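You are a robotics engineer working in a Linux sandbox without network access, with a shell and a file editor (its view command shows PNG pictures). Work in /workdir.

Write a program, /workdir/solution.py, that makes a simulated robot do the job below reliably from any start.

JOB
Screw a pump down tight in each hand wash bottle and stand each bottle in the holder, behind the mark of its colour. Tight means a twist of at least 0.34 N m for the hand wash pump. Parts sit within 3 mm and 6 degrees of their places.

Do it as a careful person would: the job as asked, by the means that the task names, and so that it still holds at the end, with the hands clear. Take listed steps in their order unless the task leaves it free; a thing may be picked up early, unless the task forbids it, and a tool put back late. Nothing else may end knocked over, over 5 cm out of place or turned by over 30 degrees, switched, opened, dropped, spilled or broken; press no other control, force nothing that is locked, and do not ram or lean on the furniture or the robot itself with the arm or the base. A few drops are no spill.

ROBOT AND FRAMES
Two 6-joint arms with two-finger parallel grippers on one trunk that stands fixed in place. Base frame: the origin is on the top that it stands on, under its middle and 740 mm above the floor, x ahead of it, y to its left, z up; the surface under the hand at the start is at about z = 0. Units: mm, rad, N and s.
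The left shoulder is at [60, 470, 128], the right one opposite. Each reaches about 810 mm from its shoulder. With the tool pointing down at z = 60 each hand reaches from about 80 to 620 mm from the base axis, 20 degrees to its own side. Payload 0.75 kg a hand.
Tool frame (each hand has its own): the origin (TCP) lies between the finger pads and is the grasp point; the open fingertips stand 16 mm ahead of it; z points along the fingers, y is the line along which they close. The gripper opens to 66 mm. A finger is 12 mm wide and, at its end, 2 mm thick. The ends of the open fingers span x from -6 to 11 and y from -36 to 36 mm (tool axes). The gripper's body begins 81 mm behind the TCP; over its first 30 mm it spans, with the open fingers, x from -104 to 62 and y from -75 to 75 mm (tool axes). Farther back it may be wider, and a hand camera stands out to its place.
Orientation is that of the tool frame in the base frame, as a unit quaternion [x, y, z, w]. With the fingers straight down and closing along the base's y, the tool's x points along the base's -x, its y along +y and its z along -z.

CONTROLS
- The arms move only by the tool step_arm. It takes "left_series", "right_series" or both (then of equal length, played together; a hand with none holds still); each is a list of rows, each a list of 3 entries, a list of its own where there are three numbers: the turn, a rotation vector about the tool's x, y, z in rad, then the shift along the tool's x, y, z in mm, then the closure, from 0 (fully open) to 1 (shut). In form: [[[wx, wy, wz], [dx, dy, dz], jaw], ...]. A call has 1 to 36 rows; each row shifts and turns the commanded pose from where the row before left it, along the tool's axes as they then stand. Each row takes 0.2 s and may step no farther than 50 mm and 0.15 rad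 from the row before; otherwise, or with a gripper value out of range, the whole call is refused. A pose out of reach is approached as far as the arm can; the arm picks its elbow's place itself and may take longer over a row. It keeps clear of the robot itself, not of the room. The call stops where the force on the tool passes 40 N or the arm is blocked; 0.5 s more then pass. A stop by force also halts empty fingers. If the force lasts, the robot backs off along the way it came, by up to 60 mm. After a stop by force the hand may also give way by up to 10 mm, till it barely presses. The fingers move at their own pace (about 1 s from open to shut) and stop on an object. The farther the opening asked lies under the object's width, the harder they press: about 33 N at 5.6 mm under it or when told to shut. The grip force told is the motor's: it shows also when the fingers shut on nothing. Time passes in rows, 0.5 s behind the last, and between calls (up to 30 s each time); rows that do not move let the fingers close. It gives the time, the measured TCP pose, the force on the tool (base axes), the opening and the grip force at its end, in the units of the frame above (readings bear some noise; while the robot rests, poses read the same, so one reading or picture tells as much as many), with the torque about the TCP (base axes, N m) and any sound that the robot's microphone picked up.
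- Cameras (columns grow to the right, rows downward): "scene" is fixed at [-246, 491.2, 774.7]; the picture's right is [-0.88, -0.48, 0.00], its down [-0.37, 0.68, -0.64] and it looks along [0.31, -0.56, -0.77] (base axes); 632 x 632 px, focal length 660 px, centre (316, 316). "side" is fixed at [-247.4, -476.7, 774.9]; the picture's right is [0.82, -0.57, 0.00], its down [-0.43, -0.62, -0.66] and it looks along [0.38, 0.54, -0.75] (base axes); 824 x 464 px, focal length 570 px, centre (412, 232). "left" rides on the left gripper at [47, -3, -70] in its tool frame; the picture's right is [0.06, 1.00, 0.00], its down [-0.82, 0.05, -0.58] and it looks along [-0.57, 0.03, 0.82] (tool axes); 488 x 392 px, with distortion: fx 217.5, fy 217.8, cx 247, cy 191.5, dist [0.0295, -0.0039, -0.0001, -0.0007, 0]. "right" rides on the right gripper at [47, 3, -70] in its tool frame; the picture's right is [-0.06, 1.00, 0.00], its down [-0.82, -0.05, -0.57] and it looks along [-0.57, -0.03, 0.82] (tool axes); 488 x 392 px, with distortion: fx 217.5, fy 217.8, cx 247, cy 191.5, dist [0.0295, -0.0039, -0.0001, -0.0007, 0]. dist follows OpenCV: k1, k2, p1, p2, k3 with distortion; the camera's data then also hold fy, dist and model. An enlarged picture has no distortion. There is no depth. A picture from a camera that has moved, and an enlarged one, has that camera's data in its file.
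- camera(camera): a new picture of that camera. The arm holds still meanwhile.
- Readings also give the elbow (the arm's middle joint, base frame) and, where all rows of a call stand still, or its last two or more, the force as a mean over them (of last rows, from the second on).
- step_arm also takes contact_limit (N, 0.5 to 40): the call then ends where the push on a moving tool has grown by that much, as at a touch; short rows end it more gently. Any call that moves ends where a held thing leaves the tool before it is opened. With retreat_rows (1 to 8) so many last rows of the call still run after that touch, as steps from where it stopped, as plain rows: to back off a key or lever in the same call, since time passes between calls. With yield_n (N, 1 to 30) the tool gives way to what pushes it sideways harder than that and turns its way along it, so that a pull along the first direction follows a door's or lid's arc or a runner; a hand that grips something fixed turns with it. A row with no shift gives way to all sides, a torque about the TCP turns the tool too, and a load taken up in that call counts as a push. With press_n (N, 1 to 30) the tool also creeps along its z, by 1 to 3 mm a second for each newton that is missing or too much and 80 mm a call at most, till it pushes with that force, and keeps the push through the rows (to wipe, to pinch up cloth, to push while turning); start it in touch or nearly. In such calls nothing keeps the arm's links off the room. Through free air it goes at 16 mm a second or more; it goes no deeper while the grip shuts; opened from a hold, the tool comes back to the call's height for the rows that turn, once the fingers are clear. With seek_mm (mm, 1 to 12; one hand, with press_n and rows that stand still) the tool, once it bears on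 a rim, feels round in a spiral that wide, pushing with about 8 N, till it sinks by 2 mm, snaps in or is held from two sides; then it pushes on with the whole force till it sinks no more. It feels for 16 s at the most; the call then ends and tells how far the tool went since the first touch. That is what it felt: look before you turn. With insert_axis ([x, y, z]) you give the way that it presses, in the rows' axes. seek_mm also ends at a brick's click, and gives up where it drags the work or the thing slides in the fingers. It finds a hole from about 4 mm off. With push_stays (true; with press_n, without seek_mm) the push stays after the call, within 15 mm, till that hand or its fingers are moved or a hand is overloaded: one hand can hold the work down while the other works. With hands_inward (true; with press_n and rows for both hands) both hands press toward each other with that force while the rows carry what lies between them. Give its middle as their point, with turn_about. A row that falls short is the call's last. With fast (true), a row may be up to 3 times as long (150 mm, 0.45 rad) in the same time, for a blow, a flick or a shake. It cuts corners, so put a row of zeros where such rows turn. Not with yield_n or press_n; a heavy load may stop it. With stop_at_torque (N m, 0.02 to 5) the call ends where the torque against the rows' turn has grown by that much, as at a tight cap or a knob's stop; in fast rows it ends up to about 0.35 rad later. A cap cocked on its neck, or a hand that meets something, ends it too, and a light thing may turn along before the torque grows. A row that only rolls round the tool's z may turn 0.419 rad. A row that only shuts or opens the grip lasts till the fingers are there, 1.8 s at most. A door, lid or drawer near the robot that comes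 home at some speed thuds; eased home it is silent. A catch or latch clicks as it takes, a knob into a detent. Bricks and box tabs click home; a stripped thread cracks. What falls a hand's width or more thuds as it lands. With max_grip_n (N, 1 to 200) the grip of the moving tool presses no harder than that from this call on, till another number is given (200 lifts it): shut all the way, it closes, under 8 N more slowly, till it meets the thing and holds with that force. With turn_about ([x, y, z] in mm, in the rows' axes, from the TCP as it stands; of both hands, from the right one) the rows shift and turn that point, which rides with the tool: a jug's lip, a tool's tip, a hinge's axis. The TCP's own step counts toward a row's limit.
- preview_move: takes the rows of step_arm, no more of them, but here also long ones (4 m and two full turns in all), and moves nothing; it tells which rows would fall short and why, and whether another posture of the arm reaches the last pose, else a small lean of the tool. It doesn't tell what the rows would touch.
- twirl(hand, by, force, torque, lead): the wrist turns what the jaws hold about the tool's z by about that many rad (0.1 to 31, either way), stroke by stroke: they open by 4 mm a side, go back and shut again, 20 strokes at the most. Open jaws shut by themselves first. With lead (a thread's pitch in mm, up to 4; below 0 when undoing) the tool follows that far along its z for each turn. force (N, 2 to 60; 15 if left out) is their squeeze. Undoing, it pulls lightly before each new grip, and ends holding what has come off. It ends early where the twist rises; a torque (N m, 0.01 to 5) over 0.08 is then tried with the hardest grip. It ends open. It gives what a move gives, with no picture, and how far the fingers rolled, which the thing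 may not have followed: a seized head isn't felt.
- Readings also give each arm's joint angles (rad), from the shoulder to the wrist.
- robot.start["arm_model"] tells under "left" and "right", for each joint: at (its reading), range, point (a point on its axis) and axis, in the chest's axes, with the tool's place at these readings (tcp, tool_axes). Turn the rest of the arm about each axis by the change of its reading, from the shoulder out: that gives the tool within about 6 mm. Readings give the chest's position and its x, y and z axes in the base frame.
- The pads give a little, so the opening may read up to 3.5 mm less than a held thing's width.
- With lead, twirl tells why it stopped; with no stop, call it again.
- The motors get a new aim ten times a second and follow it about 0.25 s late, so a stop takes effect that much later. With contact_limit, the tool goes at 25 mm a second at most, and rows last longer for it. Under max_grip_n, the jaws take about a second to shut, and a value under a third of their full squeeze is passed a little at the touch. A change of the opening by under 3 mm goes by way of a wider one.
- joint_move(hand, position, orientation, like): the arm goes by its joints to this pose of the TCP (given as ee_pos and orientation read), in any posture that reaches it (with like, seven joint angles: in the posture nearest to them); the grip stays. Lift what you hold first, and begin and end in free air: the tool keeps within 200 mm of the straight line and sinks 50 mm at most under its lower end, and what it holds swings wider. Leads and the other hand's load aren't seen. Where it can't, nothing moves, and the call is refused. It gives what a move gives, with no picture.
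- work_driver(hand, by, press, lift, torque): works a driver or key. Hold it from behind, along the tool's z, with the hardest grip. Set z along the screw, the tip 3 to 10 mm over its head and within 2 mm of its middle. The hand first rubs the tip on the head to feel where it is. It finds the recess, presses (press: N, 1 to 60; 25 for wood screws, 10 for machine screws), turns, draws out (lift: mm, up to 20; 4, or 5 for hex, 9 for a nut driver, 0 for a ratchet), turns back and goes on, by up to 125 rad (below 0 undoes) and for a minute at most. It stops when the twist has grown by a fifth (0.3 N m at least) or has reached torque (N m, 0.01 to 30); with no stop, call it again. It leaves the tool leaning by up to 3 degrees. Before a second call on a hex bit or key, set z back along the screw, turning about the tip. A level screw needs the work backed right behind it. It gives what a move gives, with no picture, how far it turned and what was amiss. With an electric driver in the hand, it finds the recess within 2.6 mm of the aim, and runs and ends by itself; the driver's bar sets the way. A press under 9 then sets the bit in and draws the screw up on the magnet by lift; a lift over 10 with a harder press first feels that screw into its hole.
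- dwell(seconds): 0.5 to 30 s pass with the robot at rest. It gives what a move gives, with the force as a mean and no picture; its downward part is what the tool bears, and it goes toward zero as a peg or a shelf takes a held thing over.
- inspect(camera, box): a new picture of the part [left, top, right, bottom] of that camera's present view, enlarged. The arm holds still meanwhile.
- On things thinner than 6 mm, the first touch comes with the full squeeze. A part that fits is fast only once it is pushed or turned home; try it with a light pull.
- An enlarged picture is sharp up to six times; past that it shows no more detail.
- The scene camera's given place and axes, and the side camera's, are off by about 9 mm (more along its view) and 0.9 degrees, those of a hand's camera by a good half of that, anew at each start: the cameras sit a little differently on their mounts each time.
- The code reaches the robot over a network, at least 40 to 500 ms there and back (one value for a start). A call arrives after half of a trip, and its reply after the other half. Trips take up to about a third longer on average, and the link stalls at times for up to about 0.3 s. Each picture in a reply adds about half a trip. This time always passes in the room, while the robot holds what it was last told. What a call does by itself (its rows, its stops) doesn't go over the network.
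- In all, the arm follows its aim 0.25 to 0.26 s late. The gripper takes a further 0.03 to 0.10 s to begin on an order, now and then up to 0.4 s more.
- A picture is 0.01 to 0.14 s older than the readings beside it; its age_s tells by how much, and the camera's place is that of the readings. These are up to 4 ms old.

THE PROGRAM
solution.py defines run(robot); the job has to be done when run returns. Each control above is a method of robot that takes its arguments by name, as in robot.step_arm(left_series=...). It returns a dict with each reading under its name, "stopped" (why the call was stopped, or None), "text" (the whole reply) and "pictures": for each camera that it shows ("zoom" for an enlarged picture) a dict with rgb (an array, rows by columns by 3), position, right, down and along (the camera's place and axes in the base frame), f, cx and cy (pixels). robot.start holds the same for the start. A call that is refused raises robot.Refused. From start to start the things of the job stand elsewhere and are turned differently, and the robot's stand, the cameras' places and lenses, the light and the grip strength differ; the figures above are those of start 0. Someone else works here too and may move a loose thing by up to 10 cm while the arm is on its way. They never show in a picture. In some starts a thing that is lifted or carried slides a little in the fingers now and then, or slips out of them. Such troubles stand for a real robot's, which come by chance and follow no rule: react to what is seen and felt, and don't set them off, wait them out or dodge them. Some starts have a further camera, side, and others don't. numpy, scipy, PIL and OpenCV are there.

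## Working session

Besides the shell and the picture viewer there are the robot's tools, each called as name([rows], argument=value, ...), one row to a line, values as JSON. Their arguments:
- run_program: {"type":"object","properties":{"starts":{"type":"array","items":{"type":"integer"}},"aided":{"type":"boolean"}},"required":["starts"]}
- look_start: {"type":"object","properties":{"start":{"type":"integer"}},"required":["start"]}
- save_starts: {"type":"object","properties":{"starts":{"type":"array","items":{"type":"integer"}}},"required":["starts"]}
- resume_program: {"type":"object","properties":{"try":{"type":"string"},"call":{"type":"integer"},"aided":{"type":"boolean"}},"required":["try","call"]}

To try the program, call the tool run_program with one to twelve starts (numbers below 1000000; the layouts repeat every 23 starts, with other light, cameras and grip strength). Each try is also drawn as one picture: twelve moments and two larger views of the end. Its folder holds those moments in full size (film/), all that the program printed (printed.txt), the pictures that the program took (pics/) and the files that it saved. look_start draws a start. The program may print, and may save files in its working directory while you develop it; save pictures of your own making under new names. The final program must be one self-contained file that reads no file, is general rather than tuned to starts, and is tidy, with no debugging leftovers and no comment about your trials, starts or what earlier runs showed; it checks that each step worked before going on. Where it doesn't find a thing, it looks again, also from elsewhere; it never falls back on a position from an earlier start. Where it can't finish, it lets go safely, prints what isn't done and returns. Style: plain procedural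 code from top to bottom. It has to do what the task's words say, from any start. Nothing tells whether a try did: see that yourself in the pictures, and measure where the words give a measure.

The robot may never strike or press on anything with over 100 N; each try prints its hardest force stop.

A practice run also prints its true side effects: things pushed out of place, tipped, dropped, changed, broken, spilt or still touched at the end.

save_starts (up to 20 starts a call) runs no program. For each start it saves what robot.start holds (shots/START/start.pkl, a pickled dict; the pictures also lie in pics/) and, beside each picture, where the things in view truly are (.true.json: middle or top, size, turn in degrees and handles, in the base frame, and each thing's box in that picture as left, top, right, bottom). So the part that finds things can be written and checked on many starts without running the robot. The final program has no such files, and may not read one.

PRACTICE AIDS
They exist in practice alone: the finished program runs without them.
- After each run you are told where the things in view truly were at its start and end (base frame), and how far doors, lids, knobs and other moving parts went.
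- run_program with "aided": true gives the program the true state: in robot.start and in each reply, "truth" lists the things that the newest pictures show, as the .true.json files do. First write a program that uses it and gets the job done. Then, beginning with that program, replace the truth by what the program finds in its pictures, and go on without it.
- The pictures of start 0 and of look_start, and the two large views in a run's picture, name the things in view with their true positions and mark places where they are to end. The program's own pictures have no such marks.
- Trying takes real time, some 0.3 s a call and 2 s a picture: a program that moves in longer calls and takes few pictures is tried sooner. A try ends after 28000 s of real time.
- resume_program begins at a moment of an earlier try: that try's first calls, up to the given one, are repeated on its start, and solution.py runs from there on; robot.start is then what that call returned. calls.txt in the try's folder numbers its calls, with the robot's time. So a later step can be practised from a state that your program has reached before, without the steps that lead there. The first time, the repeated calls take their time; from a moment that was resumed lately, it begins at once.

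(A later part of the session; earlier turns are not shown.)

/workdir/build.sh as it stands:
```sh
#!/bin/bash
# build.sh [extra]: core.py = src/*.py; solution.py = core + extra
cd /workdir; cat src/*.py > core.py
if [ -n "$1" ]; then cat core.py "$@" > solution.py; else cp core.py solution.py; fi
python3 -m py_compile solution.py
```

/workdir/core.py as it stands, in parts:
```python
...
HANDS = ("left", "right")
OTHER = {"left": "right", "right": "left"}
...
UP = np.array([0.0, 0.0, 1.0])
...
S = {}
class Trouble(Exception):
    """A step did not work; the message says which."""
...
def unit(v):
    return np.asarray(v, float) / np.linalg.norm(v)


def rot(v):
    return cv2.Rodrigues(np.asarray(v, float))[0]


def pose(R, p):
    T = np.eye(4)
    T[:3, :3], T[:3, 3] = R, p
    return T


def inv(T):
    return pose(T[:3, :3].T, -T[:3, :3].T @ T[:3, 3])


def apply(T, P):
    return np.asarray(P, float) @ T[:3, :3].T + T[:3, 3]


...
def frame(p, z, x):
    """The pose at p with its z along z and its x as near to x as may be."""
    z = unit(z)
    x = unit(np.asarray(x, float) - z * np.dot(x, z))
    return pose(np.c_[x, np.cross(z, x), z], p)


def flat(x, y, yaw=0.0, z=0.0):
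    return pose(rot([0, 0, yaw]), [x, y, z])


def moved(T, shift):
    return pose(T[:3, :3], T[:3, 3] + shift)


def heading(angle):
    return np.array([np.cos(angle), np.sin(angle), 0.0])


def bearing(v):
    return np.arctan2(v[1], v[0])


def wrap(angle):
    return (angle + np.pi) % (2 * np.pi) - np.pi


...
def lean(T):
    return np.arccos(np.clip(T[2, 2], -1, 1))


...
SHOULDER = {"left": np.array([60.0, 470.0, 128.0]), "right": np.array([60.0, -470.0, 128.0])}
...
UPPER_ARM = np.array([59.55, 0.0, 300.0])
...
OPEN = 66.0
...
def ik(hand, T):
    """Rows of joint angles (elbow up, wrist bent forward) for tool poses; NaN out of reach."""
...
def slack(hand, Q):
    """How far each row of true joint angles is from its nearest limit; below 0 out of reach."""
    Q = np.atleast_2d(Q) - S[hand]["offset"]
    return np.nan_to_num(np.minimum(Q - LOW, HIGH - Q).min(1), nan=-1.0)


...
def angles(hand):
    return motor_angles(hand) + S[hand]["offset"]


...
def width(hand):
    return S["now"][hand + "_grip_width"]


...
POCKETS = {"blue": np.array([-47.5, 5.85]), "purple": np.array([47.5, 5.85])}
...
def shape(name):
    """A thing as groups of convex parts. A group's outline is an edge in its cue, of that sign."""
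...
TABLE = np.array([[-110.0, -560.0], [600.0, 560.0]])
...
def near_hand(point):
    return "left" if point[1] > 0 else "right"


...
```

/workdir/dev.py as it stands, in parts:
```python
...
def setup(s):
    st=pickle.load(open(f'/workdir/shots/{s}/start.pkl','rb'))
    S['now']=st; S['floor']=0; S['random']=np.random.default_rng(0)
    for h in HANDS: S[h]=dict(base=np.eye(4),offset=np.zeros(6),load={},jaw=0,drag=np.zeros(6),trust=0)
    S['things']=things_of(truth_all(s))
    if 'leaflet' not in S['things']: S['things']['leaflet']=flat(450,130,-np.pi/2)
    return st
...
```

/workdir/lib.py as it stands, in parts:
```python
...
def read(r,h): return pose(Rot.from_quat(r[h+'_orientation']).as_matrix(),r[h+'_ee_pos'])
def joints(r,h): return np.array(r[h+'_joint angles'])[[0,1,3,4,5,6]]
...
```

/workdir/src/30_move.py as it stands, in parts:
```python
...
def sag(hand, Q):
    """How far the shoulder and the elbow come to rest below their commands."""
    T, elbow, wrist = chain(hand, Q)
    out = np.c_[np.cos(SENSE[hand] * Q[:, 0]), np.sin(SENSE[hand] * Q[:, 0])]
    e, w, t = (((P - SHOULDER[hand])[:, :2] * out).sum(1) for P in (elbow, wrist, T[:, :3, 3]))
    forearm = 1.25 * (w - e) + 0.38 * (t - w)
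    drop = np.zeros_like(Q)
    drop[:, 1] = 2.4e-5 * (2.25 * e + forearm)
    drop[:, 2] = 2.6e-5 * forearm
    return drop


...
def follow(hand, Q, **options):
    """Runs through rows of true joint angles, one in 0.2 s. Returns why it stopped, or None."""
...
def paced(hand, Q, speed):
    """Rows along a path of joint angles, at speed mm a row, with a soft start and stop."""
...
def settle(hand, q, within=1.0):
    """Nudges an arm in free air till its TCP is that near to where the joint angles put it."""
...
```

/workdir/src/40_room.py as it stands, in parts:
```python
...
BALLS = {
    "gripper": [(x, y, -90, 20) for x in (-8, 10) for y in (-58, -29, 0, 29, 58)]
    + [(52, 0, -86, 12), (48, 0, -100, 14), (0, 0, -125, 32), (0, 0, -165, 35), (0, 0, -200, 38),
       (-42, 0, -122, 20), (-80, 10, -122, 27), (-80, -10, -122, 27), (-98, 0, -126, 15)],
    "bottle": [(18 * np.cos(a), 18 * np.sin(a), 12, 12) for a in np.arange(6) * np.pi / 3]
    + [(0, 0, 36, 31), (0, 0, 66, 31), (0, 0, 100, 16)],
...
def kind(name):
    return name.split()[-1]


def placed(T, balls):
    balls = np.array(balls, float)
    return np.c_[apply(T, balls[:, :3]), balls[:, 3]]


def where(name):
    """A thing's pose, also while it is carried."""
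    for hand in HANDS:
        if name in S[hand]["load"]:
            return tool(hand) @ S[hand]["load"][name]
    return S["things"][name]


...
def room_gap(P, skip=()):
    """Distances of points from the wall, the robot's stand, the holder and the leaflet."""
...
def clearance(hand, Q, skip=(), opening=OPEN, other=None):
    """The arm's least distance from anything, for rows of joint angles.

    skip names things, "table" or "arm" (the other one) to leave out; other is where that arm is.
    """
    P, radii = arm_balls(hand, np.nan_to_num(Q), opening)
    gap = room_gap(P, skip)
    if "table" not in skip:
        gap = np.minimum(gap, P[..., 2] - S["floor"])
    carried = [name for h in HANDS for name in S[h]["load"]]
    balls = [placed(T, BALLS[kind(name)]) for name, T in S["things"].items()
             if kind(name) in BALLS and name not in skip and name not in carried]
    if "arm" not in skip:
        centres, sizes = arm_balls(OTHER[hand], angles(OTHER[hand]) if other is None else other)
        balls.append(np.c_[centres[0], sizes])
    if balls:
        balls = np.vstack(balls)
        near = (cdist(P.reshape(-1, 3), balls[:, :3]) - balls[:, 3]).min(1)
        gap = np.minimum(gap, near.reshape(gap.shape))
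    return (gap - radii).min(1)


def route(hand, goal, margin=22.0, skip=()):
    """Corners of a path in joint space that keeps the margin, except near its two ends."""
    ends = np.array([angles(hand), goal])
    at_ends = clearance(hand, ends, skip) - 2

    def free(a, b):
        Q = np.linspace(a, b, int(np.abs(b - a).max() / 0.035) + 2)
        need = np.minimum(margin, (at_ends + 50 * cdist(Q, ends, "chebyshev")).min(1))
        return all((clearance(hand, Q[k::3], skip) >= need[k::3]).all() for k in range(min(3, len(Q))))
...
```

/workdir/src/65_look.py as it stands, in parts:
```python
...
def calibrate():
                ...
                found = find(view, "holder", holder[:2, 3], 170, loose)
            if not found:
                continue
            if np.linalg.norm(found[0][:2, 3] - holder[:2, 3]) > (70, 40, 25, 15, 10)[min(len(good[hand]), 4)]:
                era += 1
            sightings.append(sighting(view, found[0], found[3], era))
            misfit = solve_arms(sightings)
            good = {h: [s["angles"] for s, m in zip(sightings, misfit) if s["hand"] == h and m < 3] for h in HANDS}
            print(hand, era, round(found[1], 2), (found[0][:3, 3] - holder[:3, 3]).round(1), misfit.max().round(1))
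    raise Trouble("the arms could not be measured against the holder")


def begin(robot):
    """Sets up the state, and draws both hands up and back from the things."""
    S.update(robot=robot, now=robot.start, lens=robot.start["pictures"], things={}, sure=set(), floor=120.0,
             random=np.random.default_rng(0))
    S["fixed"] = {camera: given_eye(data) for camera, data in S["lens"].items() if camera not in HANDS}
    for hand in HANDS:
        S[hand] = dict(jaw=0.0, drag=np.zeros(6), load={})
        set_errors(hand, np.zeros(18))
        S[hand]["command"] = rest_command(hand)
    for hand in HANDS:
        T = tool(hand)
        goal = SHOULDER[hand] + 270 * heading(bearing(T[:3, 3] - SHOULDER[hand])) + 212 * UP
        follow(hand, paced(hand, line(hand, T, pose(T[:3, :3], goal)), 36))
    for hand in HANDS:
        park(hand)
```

View /workdir/v/a.png

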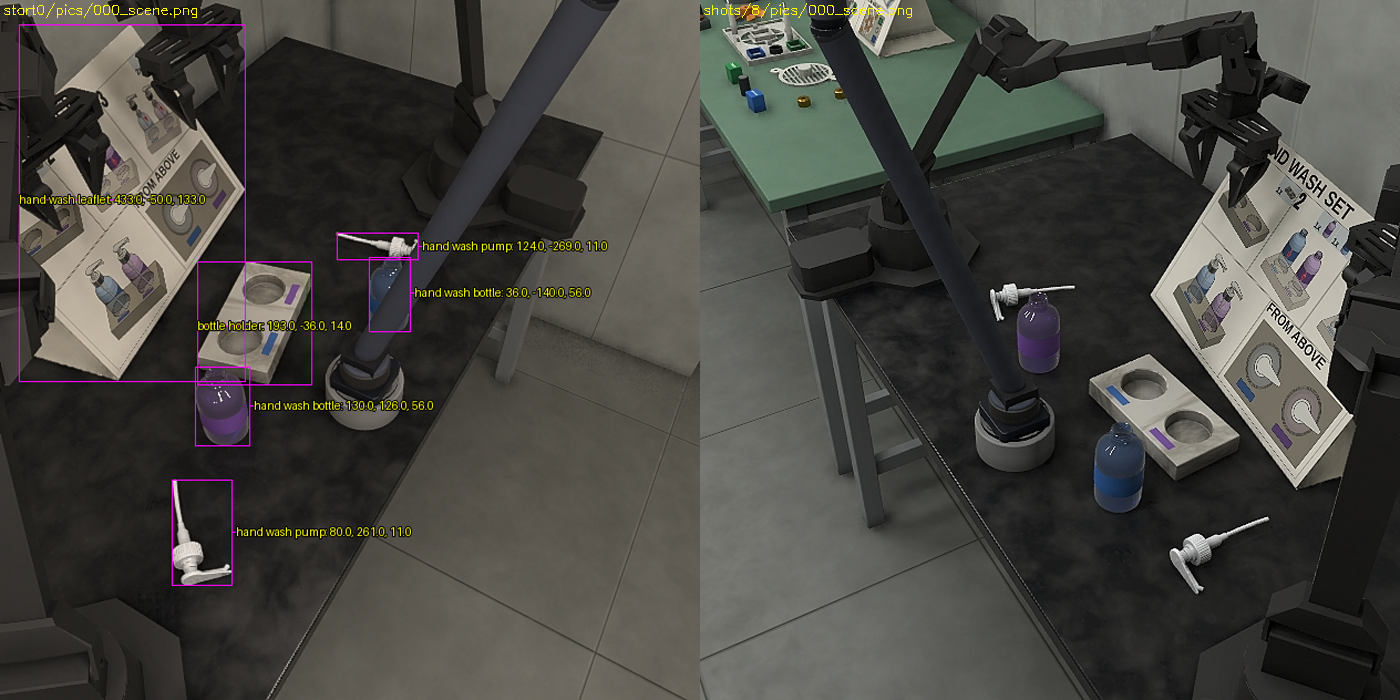

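```bash
cd /workdir && python3 - <<'E'
s=open('src/40_room.py').read()
a=s.index('def route(')
s=s[:a]+'''def leeway(hand, poses, skip=(), opening=OPEN, other=None):
    """The clearance at tool poses; less where a joint nears its limit, and below 0 out of reach."""
    Q = ik(hand, np.array(poses))
    room = 250 * slack(hand, Q)
    reached = room > 0
    if reached.any():
        room[reached] = np.minimum(room[reached], clearance(hand, Q[reached], skip, opening, other))
    return room


def route(hand, ends, margin, skip=(), joints=np.asarray):
    """Legs of a path that keeps the margin, except near its two ends, as rows of joint angles.

    The ends are joint angles, or any other numbers that the function joints turns into such.
    """
    ends, opening = np.array(ends), OPEN * (1 - S[hand]["jaw"])
    if S[hand]["load"]:
        opening = width(hand)
    at_ends = clearance(hand, joints(ends), skip, opening) - 2

    def between(a, b):
        return np.linspace(a, b, int(np.abs(b - a).max() / 0.035) + 2)

    def free(a, b):
        X = between(a, b)
        Q, need = joints(X), np.minimum(margin, (at_ends + 50 * cdist(X, ends, "chebyshev")).min(1))
        return (slack(hand, Q).min() > -0.05 and np.abs(np.diff(Q, axis=0)).max() < 0.4 and
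                all((clearance(hand, Q[k::3], skip, opening) >= need[k::3]).all() for k in range(min(3, len(Q)))))

    if free(*ends):
        return [joints(between(*ends))]
    random, size = S["random"], ends.shape[1]
    along = np.clip(random.uniform(-0.4, 1.4, (500, 1)), 0, 1)
    spread = random.normal(0, 1, (500, size)) * random.uniform(0.05, 0.6, (500, 1))
    nodes = ends[0] + along * (ends[1] - ends[0]) + spread
    nodes = nodes[slack(hand, joints(nodes)) > 0]
    nodes = np.r_[ends, nodes[clearance(hand, joints(nodes), skip, opening) > margin][:110]]
    weighed = nodes * [1, 1, 0.6, 0.5, 0.5, 0.3][:size]
    cost, checked = cdist(weighed, weighed) + 0.1, set()
    for _ in range(500):
        length, before = dijkstra(cost, indices=0, return_predecessors=True)
        if np.isinf(length[1]):
            break
        path = [1]
        while path[0] != 0:
            path.insert(0, before[path[0]])
        for i, j in zip(path, path[1:]):
            if (i, j) not in checked and not free(nodes[i], nodes[j]):
                cost[i, j] = cost[j, i] = np.inf
                break
            checked.add((i, j))
        else:
            return [joints(between(nodes[i], nodes[j])) for i, j in zip(path, path[1:])]
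    raise Trouble(f"the {hand} arm finds no free way")


def run_legs(hand, legs, speed):
    stopped = follow(hand, np.vstack([paced(hand, leg, speed) for leg in legs] + [legs[-1][-1]]))
    if stopped:
        raise Trouble(f"the {hand} arm was stopped on its way: {stopped}")
    settle(hand, legs[-1][-1], 3.0)


def travel(hand, goal, speed=36, margin=22.0, skip=()):
    """Takes the arm through free air to a row of joint angles."""
    if slack(hand, goal)[0] < -0.04:
        raise Trouble(f"a pose is out of the {hand} arm's reach")
    run_legs(hand, route(hand, [angles(hand), goal], margin, skip), speed)


'''
s=s.replace('''    gap = room_gap(P, skip)
    if "table" not in skip:''','''    gap = room_gap(P, skip)
    own = P[:, :-11] - SHOULDER[hand]
    upper = P[:, -8, None] - SHOULDER[hand]
    along = np.clip((own * upper).sum(-1, keepdims=True) / (UPPER_ARM @ UPPER_ARM), 0, 1)
    gap[:, :-11] = np.minimum(gap[:, :-11], np.linalg.norm(own - along * upper, axis=-1) - 45)
    if "table" not in skip:''')
open('src/40_room.py','w').write(s)
s=open('src/30_move.py').read()
s=s.replace('''    forearm = 1.25 * (w - e) + 0.38 * (t - w)
''','''    load = 0.35 * S[hand]["laden"]
    forearm = (1.25 + load) * (w - e) + (0.38 + load) * (t - w)
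''').replace("2.4e-5 * (2.25 * e + forearm)","2.4e-5 * ((2.25 + load) * e + forearm)")
open('src/30_move.py','w').write(s)
s=open('src/65_look.py').read()
s=s.replace("dict(jaw=0.0, drag=np.zeros(6), load={})","dict(jaw=0.0, drag=np.zeros(6), load={}, laden=False)")
s=s.replace('''            print(hand, era, round(found[1], 2), (found[0][:3, 3] - holder[:3, 3]).round(1), misfit.max().round(1))
''','')
open('src/65_look.py','w').write(s)
s=open('dev.py').read()
s=s.replace("drag=np.zeros(6),trust=0)","drag=np.zeros(6),laden=False)\n    S['fitted']={}; S['sure']=set()")
open('dev.py','w').write(s)
E
cat > src/70_plan.py <<'E'
# ---------------------------------------------------------------- choosing grips and places

# How the steadying hand leans and how high it grips; how high the TCP is on a bottle's neck.
SIDE_LEAN, SIDE_HEIGHT, NECK_GRIP = 0.235, 52.0, 113.0
# How high a collar's middle is as the tube's end clears the neck, and as the collar rests on the neck.
ABOVE_NECK, ON_NECK = 224.0, 116.0
CIRCLE = np.arange(24) * np.pi / 12


def side_grip(azimuth):
    """The steadying hand's pose in a bottle's frame."""
    return frame(SIDE_HEIGHT * UP, np.cos(SIDE_LEAN) * heading(azimuth) - np.sin(SIDE_LEAN) * UP, -UP)


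def side_approach(azimuth):
    return 22 * UP - 55 * heading(azimuth)


def top_grip(height, azimuth, tilt=0.0):
    """A pose that points down at a thing's axis, in that thing's frame."""
    return frame(height * UP, -UP, heading(azimuth)) @ pose(rot([0, tilt, 0]), 0)


def backed(T, distance):
    return moved(T, -distance * T[:3, 2])


def collar_grips(name):
    """Poses for taking a lying pump by its collar, in the pump's frame, the most leaning first."""
    T = S["things"][name]
    to_head = unit(T[:3, 2] * [1, 1, 0])
    return [inv(T) @ backed(frame(T[:3, 3], -np.cos(tilt) * UP - np.sin(tilt) * to_head, to_head), 6)
            for tilt in (0.58, 0.48, 0.38, 0.28)]


def pump_grip(hand, name, skip=()):
    """The best grip on a lying pump and its leeway."""
    grips = collar_grips(name)
    poses = [backed(S["things"][name] @ grip, back) for grip in grips for back in (0, 35, 70)]
    room = leeway(hand, poses, (name, "table", *skip), 52).reshape(-1, 3).min(1)
    best = (np.minimum(room, 20) - 2 * np.arange(len(grips))).argmax()
    return grips[best], room[best]


def insertion_yaws(hand, place, grip, skip, other):
    """The leeway for lowering a pump into a bottle at place, for each yaw of the pump."""
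    poses = [backed(place @ flat(0, 0, yaw, z) @ grip, back) for yaw in CIRCLE
             for z, back in ((ABOVE_NECK, 0), (170, 0), (ON_NECK, 0), (ON_NECK, 45))]
    room = leeway(hand, poses, skip, 48, other).reshape(-1, 4).min(1)
    smooth = np.abs(np.diff(ik(hand, np.array(poses)).reshape(-1, 4, 6), axis=1)).max((1, 2)) < 0.7
    return np.where(smooth, room, -1.0)


def spot_gaps(name, places):
    """How far a bottle standing at each of the places would be from all else on the table."""
    balls = np.array(BALLS["bottle"], float)
    P = places[:, None] + balls[:, :3]
    others = np.vstack([placed(T, BALLS[kind(other)]) for other, T in S["things"].items()
                        if kind(other) in BALLS and other != name])
    near = (cdist(P.reshape(-1, 3), others[:, :3]) - others[:, 3]).min(1).reshape(P.shape[:2])
    return (np.minimum(near, room_gap(P)) - balls[:, 3]).min(1)


def stations(bottle, pumps):
    """Yields (top hand, pump, place, azimuth of the steadying hand) for work on a bottle, best first."""
    here = S["things"][bottle][:3, 3]
    places = np.array([here] + [[x, y, 0] for x in range(-20, 330, 15) for y in range(-360, 361, 15)], float)
    gaps = spot_gaps(bottle, places)
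    choices = []
    for top in HANDS:
        side = OTHER[top]
        grips = {pump: pump_grip(top, pump, (bottle, "arm")) for pump in pumps}
        pump = max(pumps, key=lambda p: min(grips[p][1], 20) - 0.01 * np.linalg.norm(where(p)[:3, 3] - SHOULDER[top]))
        if grips[pump][1] < 3:
            continue
        reach = np.linalg.norm((places - SHOULDER[top])[:, :2], axis=1)
        tries = [(k, bearing(places[k] - SHOULDER[side]) + turn) for k in np.flatnonzero((gaps > 14) & (reach < 520))
                 for turn in np.arange(-0.9, 0.91, 0.1)]
        poses = np.array([moved(side_grip(azimuth), places[k]) for k, azimuth in tries])
        room = leeway(side, poses, (bottle, "table", "arm"))
        for i in np.flatnonzero(room > 6):
            k, azimuth = tries[i]
            way = np.linalg.norm(places[k] - here)
            merit = min(room[i], gaps[k], 22) - 0.02 * way + 6 * (way < 1) + min(grips[pump][1], 15)
            choices.append((merit, top, pump, grips[pump][0], flat(*places[k][:2]), azimuth))
    for _, top, pump, grip, place, azimuth in sorted(choices, key=lambda choice: -choice[0])[:400]:
        side, hold, skip = OTHER[top], place @ side_grip(azimuth), (bottle, "table", "arm")
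        if (leeway(side, [moved(hold, t * side_approach(azimuth)) for t in (0.5, 1)], skip).min() > 8 and
                leeway(top, [place @ top_grip(z, a) for a in CIRCLE[::2] for z in (110, 170)], skip).sum() > 0 and
                insertion_yaws(top, place, grip, (bottle, pump), ik(side, hold)).max() > 12):
            yield top, pump, place, azimuth


E
./build.sh && cat > t.py <<'E'
from dev import *
for s in range(23):
    st=setup(s)
    out=[]
    pumps=['first pump','second pump']
    for b in ('blue bottle','purple bottle'):
        t=time.time()
        g=next(stations(b,pumps),None)
        if g is None: out.append((b,None)); continue
        top,pump,place,az=g; side=OTHER[top]
        grip,room=pump_grip(top,pump,(b,'arm'))
        iy=insertion_yaws(top,place,grip,(b,pump),ik(side,place@side_grip(az)))
        print(s,b,S['things'][b][:2,3],'->',place[:2,3],top,pump,'az %.2f'%wrap(az-bearing(place[:3,3]-SHOULDER[side])),'side %.0f'%leeway(side,[place@side_grip(az)],(b,'table','arm'))[0],'pump %.0f tilt %.2f'%(room,lean(S['things'][pump]@grip@pose(rot([np.pi,0,0]),0))),'ins %.0f n%d'%(iy.max(),(iy>12).sum()),'%.1fs'%(time.time()-t))
        S['things'][b]=place; S['things'][pump]=place@flat(0,0,0,108); pumps.remove(pump)
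    if out: print(s,out)
E
python3 t.py
```

```text
0 blue bottle [  36. -140.] -> [  25. -180.] right first pump az -0.80 side 27 pump 36 tilt 0.58 ins 38 n5 1.4s
0 [('purple bottle', None)]
1 blue bottle [184. -84.] -> [ 205. -135.] right first pump az 0.20 side 22 pump 30 tilt 0.58 ins 38 n8 2.8s
1 purple bottle [ 28. 134.] -> [ 40. 150.] left second pump az 0.90 side 23 pump 38 tilt 0.58 ins 38 n7 1.2s
2 blue bottle [ 124. -102.] -> [  85. -165.] right first pump az -0.90 side 22 pump 27 tilt 0.58 ins 38 n6 1.4s
2 [('purple bottle', None)]
3 blue bottle [ 193. -127.] -> [115. -45.] left second pump az -0.40 side 14 pump 38 tilt 0.58 ins 39 n6 1.0s
3 [('purple bottle', None)]
4 blue bottle [ 143. -130.] -> [ 143. -130.] right first pump az -0.90 side 17 pump 46 tilt 0.58 ins 37 n7 2.0s
4 [('purple bottle', None)]
5 blue bottle [  21. -135.] -> [  -5. -180.] right first pump az -0.90 side 23 pump 64 tilt 0.58 ins 40 n6 2.5s
5 purple bottle [ 25. 102.] -> [-20. 195.] left second pump az -0.80 side 26 pump 84 tilt 0.58 ins 36 n8 1.8s
6 blue bottle [  20. -141.] -> [280.   0.] left second pump az 0.50 side 11 pump 70 tilt 0.58 ins 39 n5 1.1s
6 [('purple bottle', None)]
7 blue bottle [68. 93.] -> [-20. 195.] left first pump az -0.80 side 26 pump 20 tilt 0.48 ins 26 n5 2.4s
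7 [('purple bottle', None)]
8 blue bottle [  65. -139.] -> [  10. -195.] right first pump az -0.70 side 26 pump 47 tilt 0.58 ins 39 n5 2.0s
8 purple bottle [105. 128.] -> [100. 165.] left second pump az 0.80 side 25 pump 22 tilt 0.58 ins 36 n6 1.3s
9 blue bottle [  -4. -211.] -> [  -4. -211.] right first pump az -0.80 side 25 pump 33 tilt 0.58 ins 38 n6 0.8s
9 [('purple bottle', None)]
10 blue bottle [ 170. -152.] -> [205. 270.] left second pump az -0.20 side 15 pump 7 tilt 0.28 ins 38 n3 0.6s
10 [('purple bottle', None)]
11 [('blue bottle', None), ('purple bottle', None)]
12 blue bottle [  71. -144.] -> [  71. -144.] right first pump az -0.90 side 33 pump 39 tilt 0.58 ins 38 n6 1.6s
12 [('purple bottle', None)]
13 blue bottle [  68. -103.] -> [  -5. -195.] right first pump az 0.90 side 23 pump 51 tilt 0.58 ins 36 n7 2.4s
13 purple bottle [156. 265.] -> [ 70. 255.] left second pump az 0.20 side 24 pump 16 tilt 0.28 ins 29 n5 1.3s
14 blue bottle [112. -96.] -> [ 205. -210.] right first pump az -0.70 side 27 pump 46 tilt 0.58 ins 37 n7 1.1s
14 [('purple bottle', None)]
15 blue bottle [   3. -124.] -> [  -5. -195.] right first pump az 0.90 side 23 pump 48 tilt 0.58 ins 36 n7 2.4s
15 purple bottle [ 20. 197.] -> [ 20. 197.] left second pump az 0.60 side 27 pump 34 tilt 0.58 ins 38 n6 0.9s
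16 blue bottle [ 135. -112.] -> [ 115. -150.] right first pump az -0.30 side 24 pump 25 tilt 0.58 ins 37 n8 2.0s
16 purple bottle [ 68. 179.] -> [ 68. 179.] left second pump az 0.50 side 25 pump 39 tilt 0.58 ins 36 n9 1.1s
17 blue bottle [  34. -206.] -> [  34. -206.] right first pump az -0.80 side 33 pump 82 tilt 0.58 ins 38 n5 1.6s
17 [('purple bottle', None)]
18 blue bottle [ 100. -147.] -> [  40. -195.] right first pump az -0.90 side 26 pump 52 tilt 0.58 ins 39 n5 1.5s
18 [('purple bottle', None)]
19 blue bottle [ 145. -133.] -> [ 25. 180.] left second pump az 0.80 side 27 pump 21 tilt 0.58 ins 39 n5 0.8s
19 [('purple bottle', None)]
20 blue bottle [ 88. -99.] -> [  70. -120.] right first pump az -0.90 side 28 pump 97 tilt 0.58 ins 38 n6 1.7s
20 [('purple bottle', None)]
21 blue bottle [   0. -160.] -> [  -5. -180.] right first pump az -0.90 side 23 pump 12 tilt 0.58 ins 40 n6 2.2s
21 purple bottle [ 18. 130.] -> [ 25. 180.] left second pump az 0.80 side 27 pump 53 tilt 0.58 ins 39 n5 0.9s
22 blue bottle [ 118. -137.] -> [  85. -150.] right first pump az -0.90 side 25 pump 82 tilt 0.58 ins 38 n7 1.2s
22 [('purple bottle', None)]
```

```bash
cd /workdir && cat > t2.py <<'E'
from dev import *
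for s in range(23):
    st=setup(s)
    for p in ('first pump','second pump'):
        T=S['things'][p]; h=near_hand(T[:3,3])
        to_head = unit(T[:3, 2] * [1, 1, 0])
        G=[backed(frame(T[:3, 3], -np.cos(tilt) * UP - np.sin(tilt) * to_head, to_head), 6) for tilt in (.78,.58,.38,.18,0)]
        print(s,p,T[:2,3].round(),'head %.0f'%np.degrees(bearing(to_head)),h,'slack',slack(h,ik(h,G)),'gap',clearance(h,ik(h,G),(p,'table','arm'),52).round(), ik(h,G[1])[0])
E
python3 t2.py
```

```text
0 first pump [  86. -262.] head -169 right slack [0.37 0.38 0.38 0.41 0.44] gap [32. 31. 31. 32. 35.] [ 2.   -0.09  2.62 -0.74  0.92  2.35]
0 second pump [ 62. 295.] head 139 left slack [0.12 0.14 0.19 0.26 0.33] gap [-21. -14.  -3.  11.  25.] [ 2.26 -0.34  2.86 -0.85  0.81  2.21]
1 first pump [ 140. -281.] head 177 right slack [0.37 0.36 0.36 0.39 0.42] gap [30. 30. 32. 37. 43.] [ 1.74 -0.11  2.64 -0.75  0.91  2.35]
1 second pump [ 68. 291.] head -166 left slack [0.23 0.37 0.42 0.37 0.34] gap [34. 38. 30. 23. 18.] [ 2.03 -0.02  2.53 -0.49  1.09  2.61]
2 first pump [  85. -239.] head -145 right slack [0.26 0.3  0.36 0.43 0.51] gap [35. 43. 54. 67. 53.] [ 1.96 -0.17  2.7  -0.96  0.71  2.12]
2 second pump [149. 312.] head 146 left slack [-0.04  0.04  0.14  0.25  0.35] gap [-14. -16. -11.  20.  41.] [ 1.62 -0.52  2.96 -0.98  0.6   1.83]
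3 first pump [ 137. -277.] head -152 right slack [0.13 0.18 0.25 0.34 0.43] gap [ 9. 19. 32. 48. 63.] [ 1.73 -0.3   2.82 -0.99  0.67  2.06]
3 second pump [166. 222.] head -170 left slack [0.47 0.6  0.58 0.54 0.55] gap [36. 38. 41. 43. 44.] [ 1.59  0.07  2.4  -0.73  0.94  2.29]
4 first pump [ 181. -239.] head -168 right slack [0.35 0.39 0.39 0.44 0.55] gap [26. 22. 20. 20. 21.] [ 1.52 -0.08  2.61 -0.96  0.7   2.09]
4 second pump [  2. 347.] head 154 left slack [0.06 0.19 0.24 0.22 0.21] gap [ -6. -15. -16. -12.  -9.] [ 2.71 -0.18  2.72 -0.51  1.06  2.61]
5 first pump [  94. -258.] head 166 right slack [0.32 0.48 0.5  0.47 0.46] gap [ 1. 13. 28. 44. 52.] [ 1.87  0.03  2.46 -0.57  1.06  2.5 ]
5 second pump [ 68. 213.] head -176 left slack [0.4  0.56 0.63 0.58 0.55] gap [ 5.  5. 10. 18. 28.] [ 1.95  0.12  2.34 -0.61  1.05  2.42]
6 first pump [  98. -324.] head 164 right slack [0.21 0.33 0.29 0.27 0.26] gap [ 9.  0. -5. -6. -6.] [ 1.95 -0.13  2.67 -0.52  1.05  2.59]
6 second pump [ 33. 169.] head 130 left slack [0.43 0.38 0.35 0.44 0.58] gap [97. 93. 84. 73. 59.] [ 2.   -0.01  2.51 -1.01  0.63  1.97]
7 first pump [163. -80.] head 163 right slack [0.63 0.71 0.78 0.75 0.72] gap [-4. 24. 37. 55. 71.] [ 1.58  0.46  1.77 -0.6   1.18  2.19]
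7 second pump [192. 395.] head 133 left slack [-0.15 -0.07  0.04  0.15  0.26] gap [-41. -34. -20.  -8.   7.] [-0.13 -0.81  3.07  0.79  0.68 -1.53]
8 first pump [  90. -261.] head -180 right slack [0.35 0.45 0.43 0.43 0.44] gap [27. 25. 25. 26. 29.] [ 1.95 -0.04  2.55 -0.66  0.98  2.42]
8 second pump [135. 271.] head 165 left slack [0.26 0.28 0.32 0.38 0.45] gap [20. 26. 35. 46. 48.] [ 1.77 -0.19  2.72 -0.88  0.79  2.21]
9 first pump [ 205. -224.] head 177 right slack [0.53 0.55 0.49 0.49 0.57] gap [24. 33. 40. 47. 52.] [ 1.44  0.04  2.45 -0.85  0.81  2.15]
9 second pump [179. 303.] head 138 left slack [-0.08  0.04  0.17  0.3   0.42] gap [-6. -7. 14. 42. 58.] [ 1.21 -0.5   2.96 -1.02  0.3   1.41]
10 first pump [ 108. -316.] head -138 right slack [-0.04  0.01  0.09  0.19  0.29] gap [-36. -23. -35.  -9.  24.] [ 2.   -0.57  2.99 -0.88  0.74  1.94]
10 second pump [ 94. 220.] head -179 left slack [0.42 0.59 0.57 0.55 0.54] gap [-31. -16.   1.  13.  24.] [ 1.87  0.06  2.41 -0.67  0.99  2.36]
11 first pump [  85. -316.] head -169 right slack [0.25 0.23 0.22 0.24 0.27] gap [-17. -17. -16.  -9.  -2.] [ 2.15 -0.24  2.77 -0.67  0.97  2.44]
11 second pump [176. 289.] head 163 left slack [0.14 0.2  0.27 0.37 0.46] gap [16. 26. 39. 54. 70.] [ 1.52 -0.27  2.8  -1.    0.66  2.05]
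12 first pump [  71. -262.] head -169 right slack [0.36 0.4  0.4  0.41 0.43] gap [39. 38. 34. 29. 24.] [ 2.06 -0.07  2.6  -0.7   0.94  2.39]
12 second pump [175. 334.] head 157 left slack [-0.05  0.03  0.13  0.24  0.34] gap [-17. -20.  -9.  22.  38.] [ 1.45 -0.53  2.97 -0.96  0.61  1.83]
13 first pump [  99. -187.] head 166 right slack [0.43 0.58 0.72 0.62 0.57] gap [-21. -20. -19.  -8.   1.] [ 1.79  0.2   2.21 -0.58  1.1   2.4 ]
13 second pump [242. 424.] head 175 left slack [-0.14 -0.01  0.12  0.25  0.37] gap [-23.  -7.   7.  25.  40.] [ 0.48 -0.62  3.01 -0.81  0.29  1.12]
14 first pump [  64. -172.] head -180 right slack [0.48 0.65 0.68 0.6  0.58] gap [32. 28. 19. 10.  1.] [ 1.92  0.2   2.21 -0.64  1.05  2.33]
14 second pump [194. 340.] head 140 left slack [-0.16 -0.03  0.11  0.25  0.37] gap [-34. -23.   4.  23.  39.] [ 0.88 -0.65  3.02 -0.47  0.22  0.61]
15 first pump [ 129. -157.] head -133 right slack [0.33 0.19 0.24 0.42 0.6 ] gap [ 8. 11. 18. 28. 38.] [ 1.6  -0.02  2.53 -1.13  0.44  1.78]
15 second pump [ 45. 312.] head -158 left slack [0.14 0.24 0.39 0.33 0.28] gap [-9. -4.  6. 13.  3.] [ 2.11 -0.02  2.52 -0.37  1.14  2.74]
16 first pump [ 245. -238.] head -158 right slack [0.29 0.19 0.23 0.39 0.58] gap [51. 52. 55. 61. 62.] [ 1.17 -0.09  2.61 -1.16  0.44  1.82]
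16 second pump [123. 286.] head -161 left slack [0.3  0.45 0.42 0.4  0.39] gap [-21.  -7.  10.  24.  33.] [ 1.76 -0.04  2.55 -0.59  1.03  2.51]
17 first pump [ 269. -232.] head -177 right slack [0.48 0.38 0.36 0.46 0.6 ] gap [61. 96. 97. 80. 52.] [ 1.18  0.03  2.46 -1.    0.63  1.95]
17 second pump [194. 356.] head 170 left slack [-0.02  0.04  0.13  0.23  0.33] gap [-22. -10.  -2.  24.  37.] [ 1.33 -0.51  2.96 -0.95  0.67  1.92]
18 first pump [ 190. -204.] head -157 right slack [0.38 0.33 0.32 0.43 0.58] gap [-16. -12.  -2.   9.  17.] [ 1.45 -0.04  2.56 -1.05  0.58  1.94]
18 second pump [121. 358.] head 133 left slack [-0.17 -0.11 -0.02  0.09  0.19] gap [ -58. -122. -120.  -59.   -8.] [ 2.07 -1.05  3.11 -0.67  0.99  1.6 ]
19 first pump [  61. -302.] head -149 right slack [0.19 0.19 0.21 0.25 0.31] gap [-18. -15.  -9.   2.  13.] [ 2.29 -0.28  2.81 -0.77  0.89  2.32]
19 second pump [ 30. 315.] head -178 left slack [0.19 0.33 0.36 0.31 0.28] gap [29. 21. 11.  4. -1.] [ 2.3  -0.07  2.59 -0.46  1.09  2.65]
20 first pump [ 236. -226.] head 171 right slack [0.56 0.57 0.5  0.51 0.58] gap [ 51.  65.  82. 100. 103.] [ 1.33  0.08  2.39 -0.85  0.82  2.13]
20 second pump [161. 372.] head 145 left slack [-0.2  -0.11  0.    0.12  0.23] gap [ -60. -141.  -68.  -16.   -3.] [ 1.31 -1.04  3.11 -0.58  0.69  1.08]
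21 first pump [ 182. -143.] head 172 right slack [0.62 0.73 0.64 0.61 0.64] gap [12. 12. 14. 16. 17.] [ 1.54  0.26  2.12 -0.72  0.98  2.15]
21 second pump [133. 261.] head -173 left slack [0.38 0.45 0.45 0.46 0.48] gap [30. 42. 53. 55. 58.] [ 1.75 -0.03  2.55 -0.7   0.95  2.38]
22 first pump [ 139. -224.] head -178 right slack [0.47 0.52 0.53 0.51 0.55] gap [ 2.  1. -3. -3. -3.] [ 1.71  0.01  2.48 -0.78  0.88  2.26]
22 second pump [158. 347.] head 139 left slack [-0.19 -0.08  0.04  0.17  0.27] gap [ -88. -102.  -52.   -6.   11.] [ 1.31 -0.86  3.08 -0.67  0.52  1.12]
```

```bash
cd /workdir && cat > src/70_plan.py <<'E'
# ---------------------------------------------------------------- choosing grips and places

# How the steadying hand leans and how high it grips; how high the TCP is on a bottle's neck.
SIDE_LEAN, SIDE_HEIGHT, NECK_GRIP = 0.235, 52.0, 113.0
# How high a collar's middle is as the tube's end clears the neck, and as the collar rests on the neck.
ABOVE_NECK, ON_NECK = 224.0, 116.0
# The fingers' opening round a collar or a neck.
AJAR = 50.0
CIRCLE = np.arange(-12, 12) * np.pi / 12
PLACES = np.array([[x, y, 0.0] for x in range(-20, 330, 15) for y in range(-360, 361, 15)])


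def backed(T, distance):
    return moved(T, -distance * T[:3, 2])


def side_grip(place, azimuth):
    ahead = np.cos(SIDE_LEAN) * heading(azimuth) - np.sin(SIDE_LEAN) * UP
    return frame(place + SIDE_HEIGHT * UP, ahead, -UP)


def top_grip(point, azimuth, tilt=0.0):
    """A pose that points down, with its x toward the azimuth, and leans that way by tilt."""
    return frame(point, -UP, heading(azimuth)) @ pose(rot([0, -tilt, 0]), 0)


def collar_grip(T, tilt, turn=0.0):
    """A pose on the collar of a pump that lies at T."""
    return backed(top_grip(T[:3, 3], bearing(T[:3, 2]) + turn, tilt), 6)


def grip_leeway(hand, grips, skip, opening=AJAR, other=None, backs=(0, 35, 70)):
    """The least leeway along the straight way in to each of some grips."""
    poses = [backed(T, back) for T in grips for back in backs]
    room = leeway(hand, poses, skip, opening, other).reshape(len(grips), -1).min(1)
    jumps = np.abs(np.diff(ik(hand, np.array(poses)).reshape(len(grips), -1, 6), axis=1)).max((1, 2))
    return np.where(jumps < 0.7, room, np.minimum(room, -1.0))


def fitting_grip(hand, pump, skip=(), other=None):
    """The best grip for taking a lying pump to a bottle, in the pump's frame, and its leeway."""
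    T = S["things"][pump]
    grips = [collar_grip(T, tilt) for tilt in (0.58, 0.5, 0.42)]
    room = grip_leeway(hand, grips, (pump, "table", *skip), other=other)
    best = (np.minimum(room, 18) - 2 * np.arange(len(grips))).argmax()
    return inv(T) @ grips[best], room[best]


def insertion_leeway(hand, place, grip, skip, other=None):
    """The leeway for lowering a pump into a bottle and drawing the hand back, for each yaw in CIRCLE."""
    down, up = ([flat(*place[:2], yaw, z) @ grip for yaw in CIRCLE] for z in (ON_NECK, ABOVE_NECK))
    swing = np.abs(ik(hand, np.array(down)) - ik(hand, np.array(up))).max(1)
    room = np.minimum(grip_leeway(hand, down, skip, other=other, backs=(0, 45)), leeway(hand, up, skip, AJAR, other))
    return np.where(swing < 0.9, room, -1.0)


def spot_gaps(name, poses):
    """How far a thing would be from all else on the table, at each of some poses."""
    balls, poses = np.array(BALLS[kind(name)], float), np.array(poses)
    P = balls[:, :3] @ poses[:, :3, :3].transpose(0, 2, 1) + poses[:, None, :3, 3]
    others = np.vstack([placed(T, BALLS[kind(other)]) for other, T in S["things"].items()
                        if kind(other) in BALLS and other != name])
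    near = (cdist(P.reshape(-1, 3), others[:, :3]) - others[:, 3]).min(1).reshape(P.shape[:2])
    return (np.minimum(np.minimum(near, P[..., 0] - TABLE[0, 0]), room_gap(P)) - balls[:, 3]).min(1)


def stations(bottle, pump, top):
    """Yields (place, azimuth of the steadying hand) for fitting a pump to a bottle, best first."""
    side, here, skip = OTHER[top], S["things"][bottle], (bottle, "table", "arm")
    places = np.r_[[here[:3, 3]], PLACES]
    gaps = spot_gaps(bottle, [flat(*place[:2]) for place in places])
    near = np.flatnonzero((gaps > 14) & (np.linalg.norm((places - SHOULDER[top])[:, :2], axis=1) < 500))
    tries = [(k, bearing(places[k] - SHOULDER[side]) + turn) for k in near for turn in np.arange(-1.2, 1.21, 0.12)]
    room = leeway(side, [side_grip(places[k], azimuth) for k, azimuth in tries], skip)
    way = np.linalg.norm(places - places[0], axis=1)
    merit = [min(free, gaps[k], 22) - 0.02 * way[k] + 6 * (k == 0) for free, (k, _) in zip(room, tries)]
    for i in [i for i in np.argsort(merit)[::-1] if room[i] > 8][:300]:
        place, azimuth = places[tries[i][0]], tries[i][1]
        hold = side_grip(place, azimuth)
        S["things"][bottle] = flat(*place[:2])
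        grip, free = fitting_grip(top, pump, other=ik(side, hold))
        S["things"][bottle] = here
        if (free > 9 and grip_leeway(side, [hold], skip, OPEN)[0] > 8
                and clearance(top, screwing_postures(top, place), skip).min() > 10
                and insertion_leeway(top, place, grip, (bottle, pump), ik(side, hold)).max() > 12):
            yield place, azimuth


def screwing_postures(hand, place):
    Q = ik(hand, top_grip(place + ON_NECK * UP, 0.0)).repeat(len(CIRCLE), 0)
    Q[:, 5] = CIRCLE
    return Q


def spots(pump, hand):
    """Places (x, y, turn) to which a lying pump may be shifted for the hand to take it well, best first."""
    T = S["things"][pump]
    goals = [(x, y, turn) for x, y, _ in PLACES[::3] for turn in CIRCLE[::2]
             if np.hypot(x - T[0, 3], y - T[1, 3]) < 300 and near_hand([x, y]) == hand]
    poses = [flat(*goal) @ moved(T, -T[:3, 3] * [1, 1, 0]) for goal in goals]
    gaps = spot_gaps(pump, poses)
    free = np.flatnonzero(gaps > 15)
    room = grip_leeway(hand, [collar_grip(poses[k], 0.58) for k in free], (pump, "table", "arm"))
    merit = [min(gaps[k], 60) + min(grip_room, 45) + 0.1 * goals[k][0] + S["random"].uniform(0, 10)
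             - 0.05 * np.linalg.norm(poses[k][:3, 3] - T[:3, 3]) - 4 * abs(goals[k][2]) for k, grip_room in zip(free, room)]
    return [goals[free[i]] for i in np.argsort(merit)[::-1] if room[i] > 18][:60]


def carried_with(name):
    return [name] + ([S["fitted"][name]] if name in S["fitted"] else [])


def carrying_grips(name):
    """The poses in which a hand may take a thing from above, each with a penalty."""
    T = S["things"][name]
    if kind(name) == "pump":
        return [(collar_grip(T, tilt, turn), 10 * abs(tilt) + turn) for turn in (0, np.pi)
                for tilt in np.arange(-0.6, 0.61, 0.15)]
    if name in S["fitted"]:
        T = S["things"][S["fitted"][name]]
        return [(backed(top_grip(T[:3, 3], bearing(T[:3, 0]) + turn, tilt), 4), 25 * abs(tilt))
                for turn in (0, np.pi) for tilt in np.arange(-0.45, 0.46, 0.15)]
    return [(top_grip(T[:3, 3] + NECK_GRIP * UP, azimuth, tilt), 25 * abs(tilt))
            for azimuth in CIRCLE for tilt in (-0.25, 0, 0.25)]


def level_route(hand, held, start, goal, height):
    """Legs of a level way between two (x, y, turn); held is the tool's pose at (0, 0, 0)."""
    def joints(X):
        return ik(hand, np.array([flat(300 * x, 300 * y, turn, height) @ held for x, y, turn in X]))

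    return route(hand, np.array([start, goal]) / [300, 300, 1], 14, ("table", "arm"), joints)


def plan_shift(name, goals, height, end_height):
    """A hand, its grip in the thing's frame and one of the goals (x, y, turn) that it can carry it to."""
    T, names = S["things"][name], carried_with(name)
    grips, skip = carrying_grips(name), (*names, "table", "arm")
    choices = []
    for hand in HANDS:
        for (grip, penalty), free in zip(grips, grip_leeway(hand, [grip for grip, _ in grips], skip)):
            if free < 4:
                continue
            held = moved(grip, -T[:3, 3] * [1, 1, 0])
            ends = [flat(*goal, end_height) @ held for goal in goals]
            swings = np.abs(ik(hand, np.array(ends)) - ik(hand, grip)).sum(1)
            for k, (room, swing) in enumerate(zip(grip_leeway(hand, ends, skip), swings)):
                if room > 4:
                    merit = min(free, 25) + min(room, 25) - penalty - 2 * swing - 10 * k / len(goals)
                    choices.append((merit, hand, grip, held, goals[k]))
    for _, hand, grip, held, goal in sorted(choices, key=lambda choice: -choice[0])[:25]:
        S[hand]["load"] = {part: inv(grip) @ S["things"][part] for part in names}
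        try:
            level_route(hand, held, (*T[:2, 3], 0), goal, height)
            return hand, inv(T) @ grip, goal
        except Trouble:
            continue
        finally:
            S[hand]["load"] = {}
    raise Trouble(f"no hand can carry the {name} to its place")


E
python3 - <<'E'
s=open('/workdir/src/40_room.py').read()
s=s.replace('''    ends, opening = np.array(ends), OPEN * (1 - S[hand]["jaw"])
    if S[hand]["load"]:
        opening = width(hand)
''','''    ends, opening = np.array(ends), 32.0 if S[hand]["load"] else width(hand)
''')
open('/workdir/src/40_room.py','w').write(s)
E
./build.sh && cat > t.py <<'E'
from dev import *
def do(name,goals,h,e):
    hand,grip,goal=plan_shift(name,goals,h,e); T=S['things'][name].copy()
    M=flat(*goal,e)@inv(flat(*T[:2,3]))
    for n in carried_with(name): S['things'][n]=M@S['things'][n]
    return '%s tilt %.2f ->(%.0f,%.0f,%.1f)'%(hand,lean(T@grip@pose(rot([np.pi,0,0]),0)),*goal)
for s in eval(sys.argv[1]):
    st=setup(s)
    pumps=['first pump','second pump']; t=time.time()
    try:
      bs=['blue bottle','purple bottle']
      for b,pump in zip(bs,pumps):
        top=near_hand(where(pump)[:3,3]); side=OTHER[top]; msg=''
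        for att in range(3):
            g=next(stations(b,pump,top),None) if fitting_grip(top,pump,(b,'arm'))[1]>9 else None
            if g: break
            msg+=' RELAY '+do(pump,spots(pump,top),6,0)
        place,az=g; p0=where(b)[:2,3].copy()
        if np.linalg.norm(place[:2]-p0)>1: msg+=' MOVE '+do(b,[(*place[:2],a) for a in CIRCLE[np.argsort(abs(CIRCLE))]],4,0)
        hold=side_grip(place,az); grip,room=fitting_grip(top,pump,other=ik(side,hold))
        iy=insertion_leeway(top,place,grip,(b,pump),ik(side,hold))
        print(s,b,p0,top,'az %.2f'%wrap(az-bearing(place-SHOULDER[side])),'side %.0f'%leeway(side,[hold],(b,'table','arm'))[0],'pump %.0f'%room,'ins %.0f n%d'%(iy.max(),(iy>12).sum()),msg)
        S['things'][pump]=flat(*place[:2],S['random'].uniform(-3,3),108); S['fitted'][b]=pump
      for b in bs:
        P=apply(where('holder'),np.r_[POCKETS[b.split()[0]],0])
        print('   place',do(b,[(*P[:2],a) for a in CIRCLE[np.argsort(abs(CIRCLE))]],38,7))
    except Exception as e: print(s,'FAIL',repr(e))
    print('   %.1fs'%(time.time()-t))
E
(python3 t.py 'range(0,12)' > p1.out & python3 t.py 'range(12,23)' > p2.out; wait); cat p1.out p2.out
```

```text
Still running in the background as job /tmp/bash_jobs.1000/63c714628d09 (pid 3056).
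```

```bash
cd /workdir; cat p1.out p2.out; ps aux | grep t.py | head; nproc; python3 -c "import numpy; numpy.show_config()" | grep -i -E "name|thread" | head
```

```text
agent     3091  0.0  0.0   4320  2704 ?        S    01:19   0:00 grep t.py
2
      "name": "gcc",
      "name": "cython",
      "name": "gcc",
      "name": "scipy-openblas",
      "openblas configuration": "OpenBLAS 0.3.30  USE64BITINT DYNAMIC_ARCH NO_AFFINITY Haswell MAX_THREADS=64",
      "name": "scipy-openblas",
      "openblas configuration": "OpenBLAS 0.3.30  USE64BITINT DYNAMIC_ARCH NO_AFFINITY Haswell MAX_THREADS=64",
numpy/__config__.py:155: UserWarning: Install `pyyaml` for better output
  warnings.warn("Install `pyyaml` for better output", stacklevel=1)
```

```bash
cd /workdir; pkill -f "t.py range"; export OPENBLAS_NUM_THREADS=1; timeout 100 python3 -u -m cProfile -s cumtime t.py '[8]' | head -40
```

```text
8 blue bottle [  65. -139.] right az 0.96 side 23 pump 23 ins 36 n8  MOVE right tilt 0.00 ->(-20,-180,0.0)
8 purple bottle [105. 128.] left az 0.96 side 26 pump 21 ins 37 n5  MOVE left tilt 0.00 ->(100,165,0.0)
```

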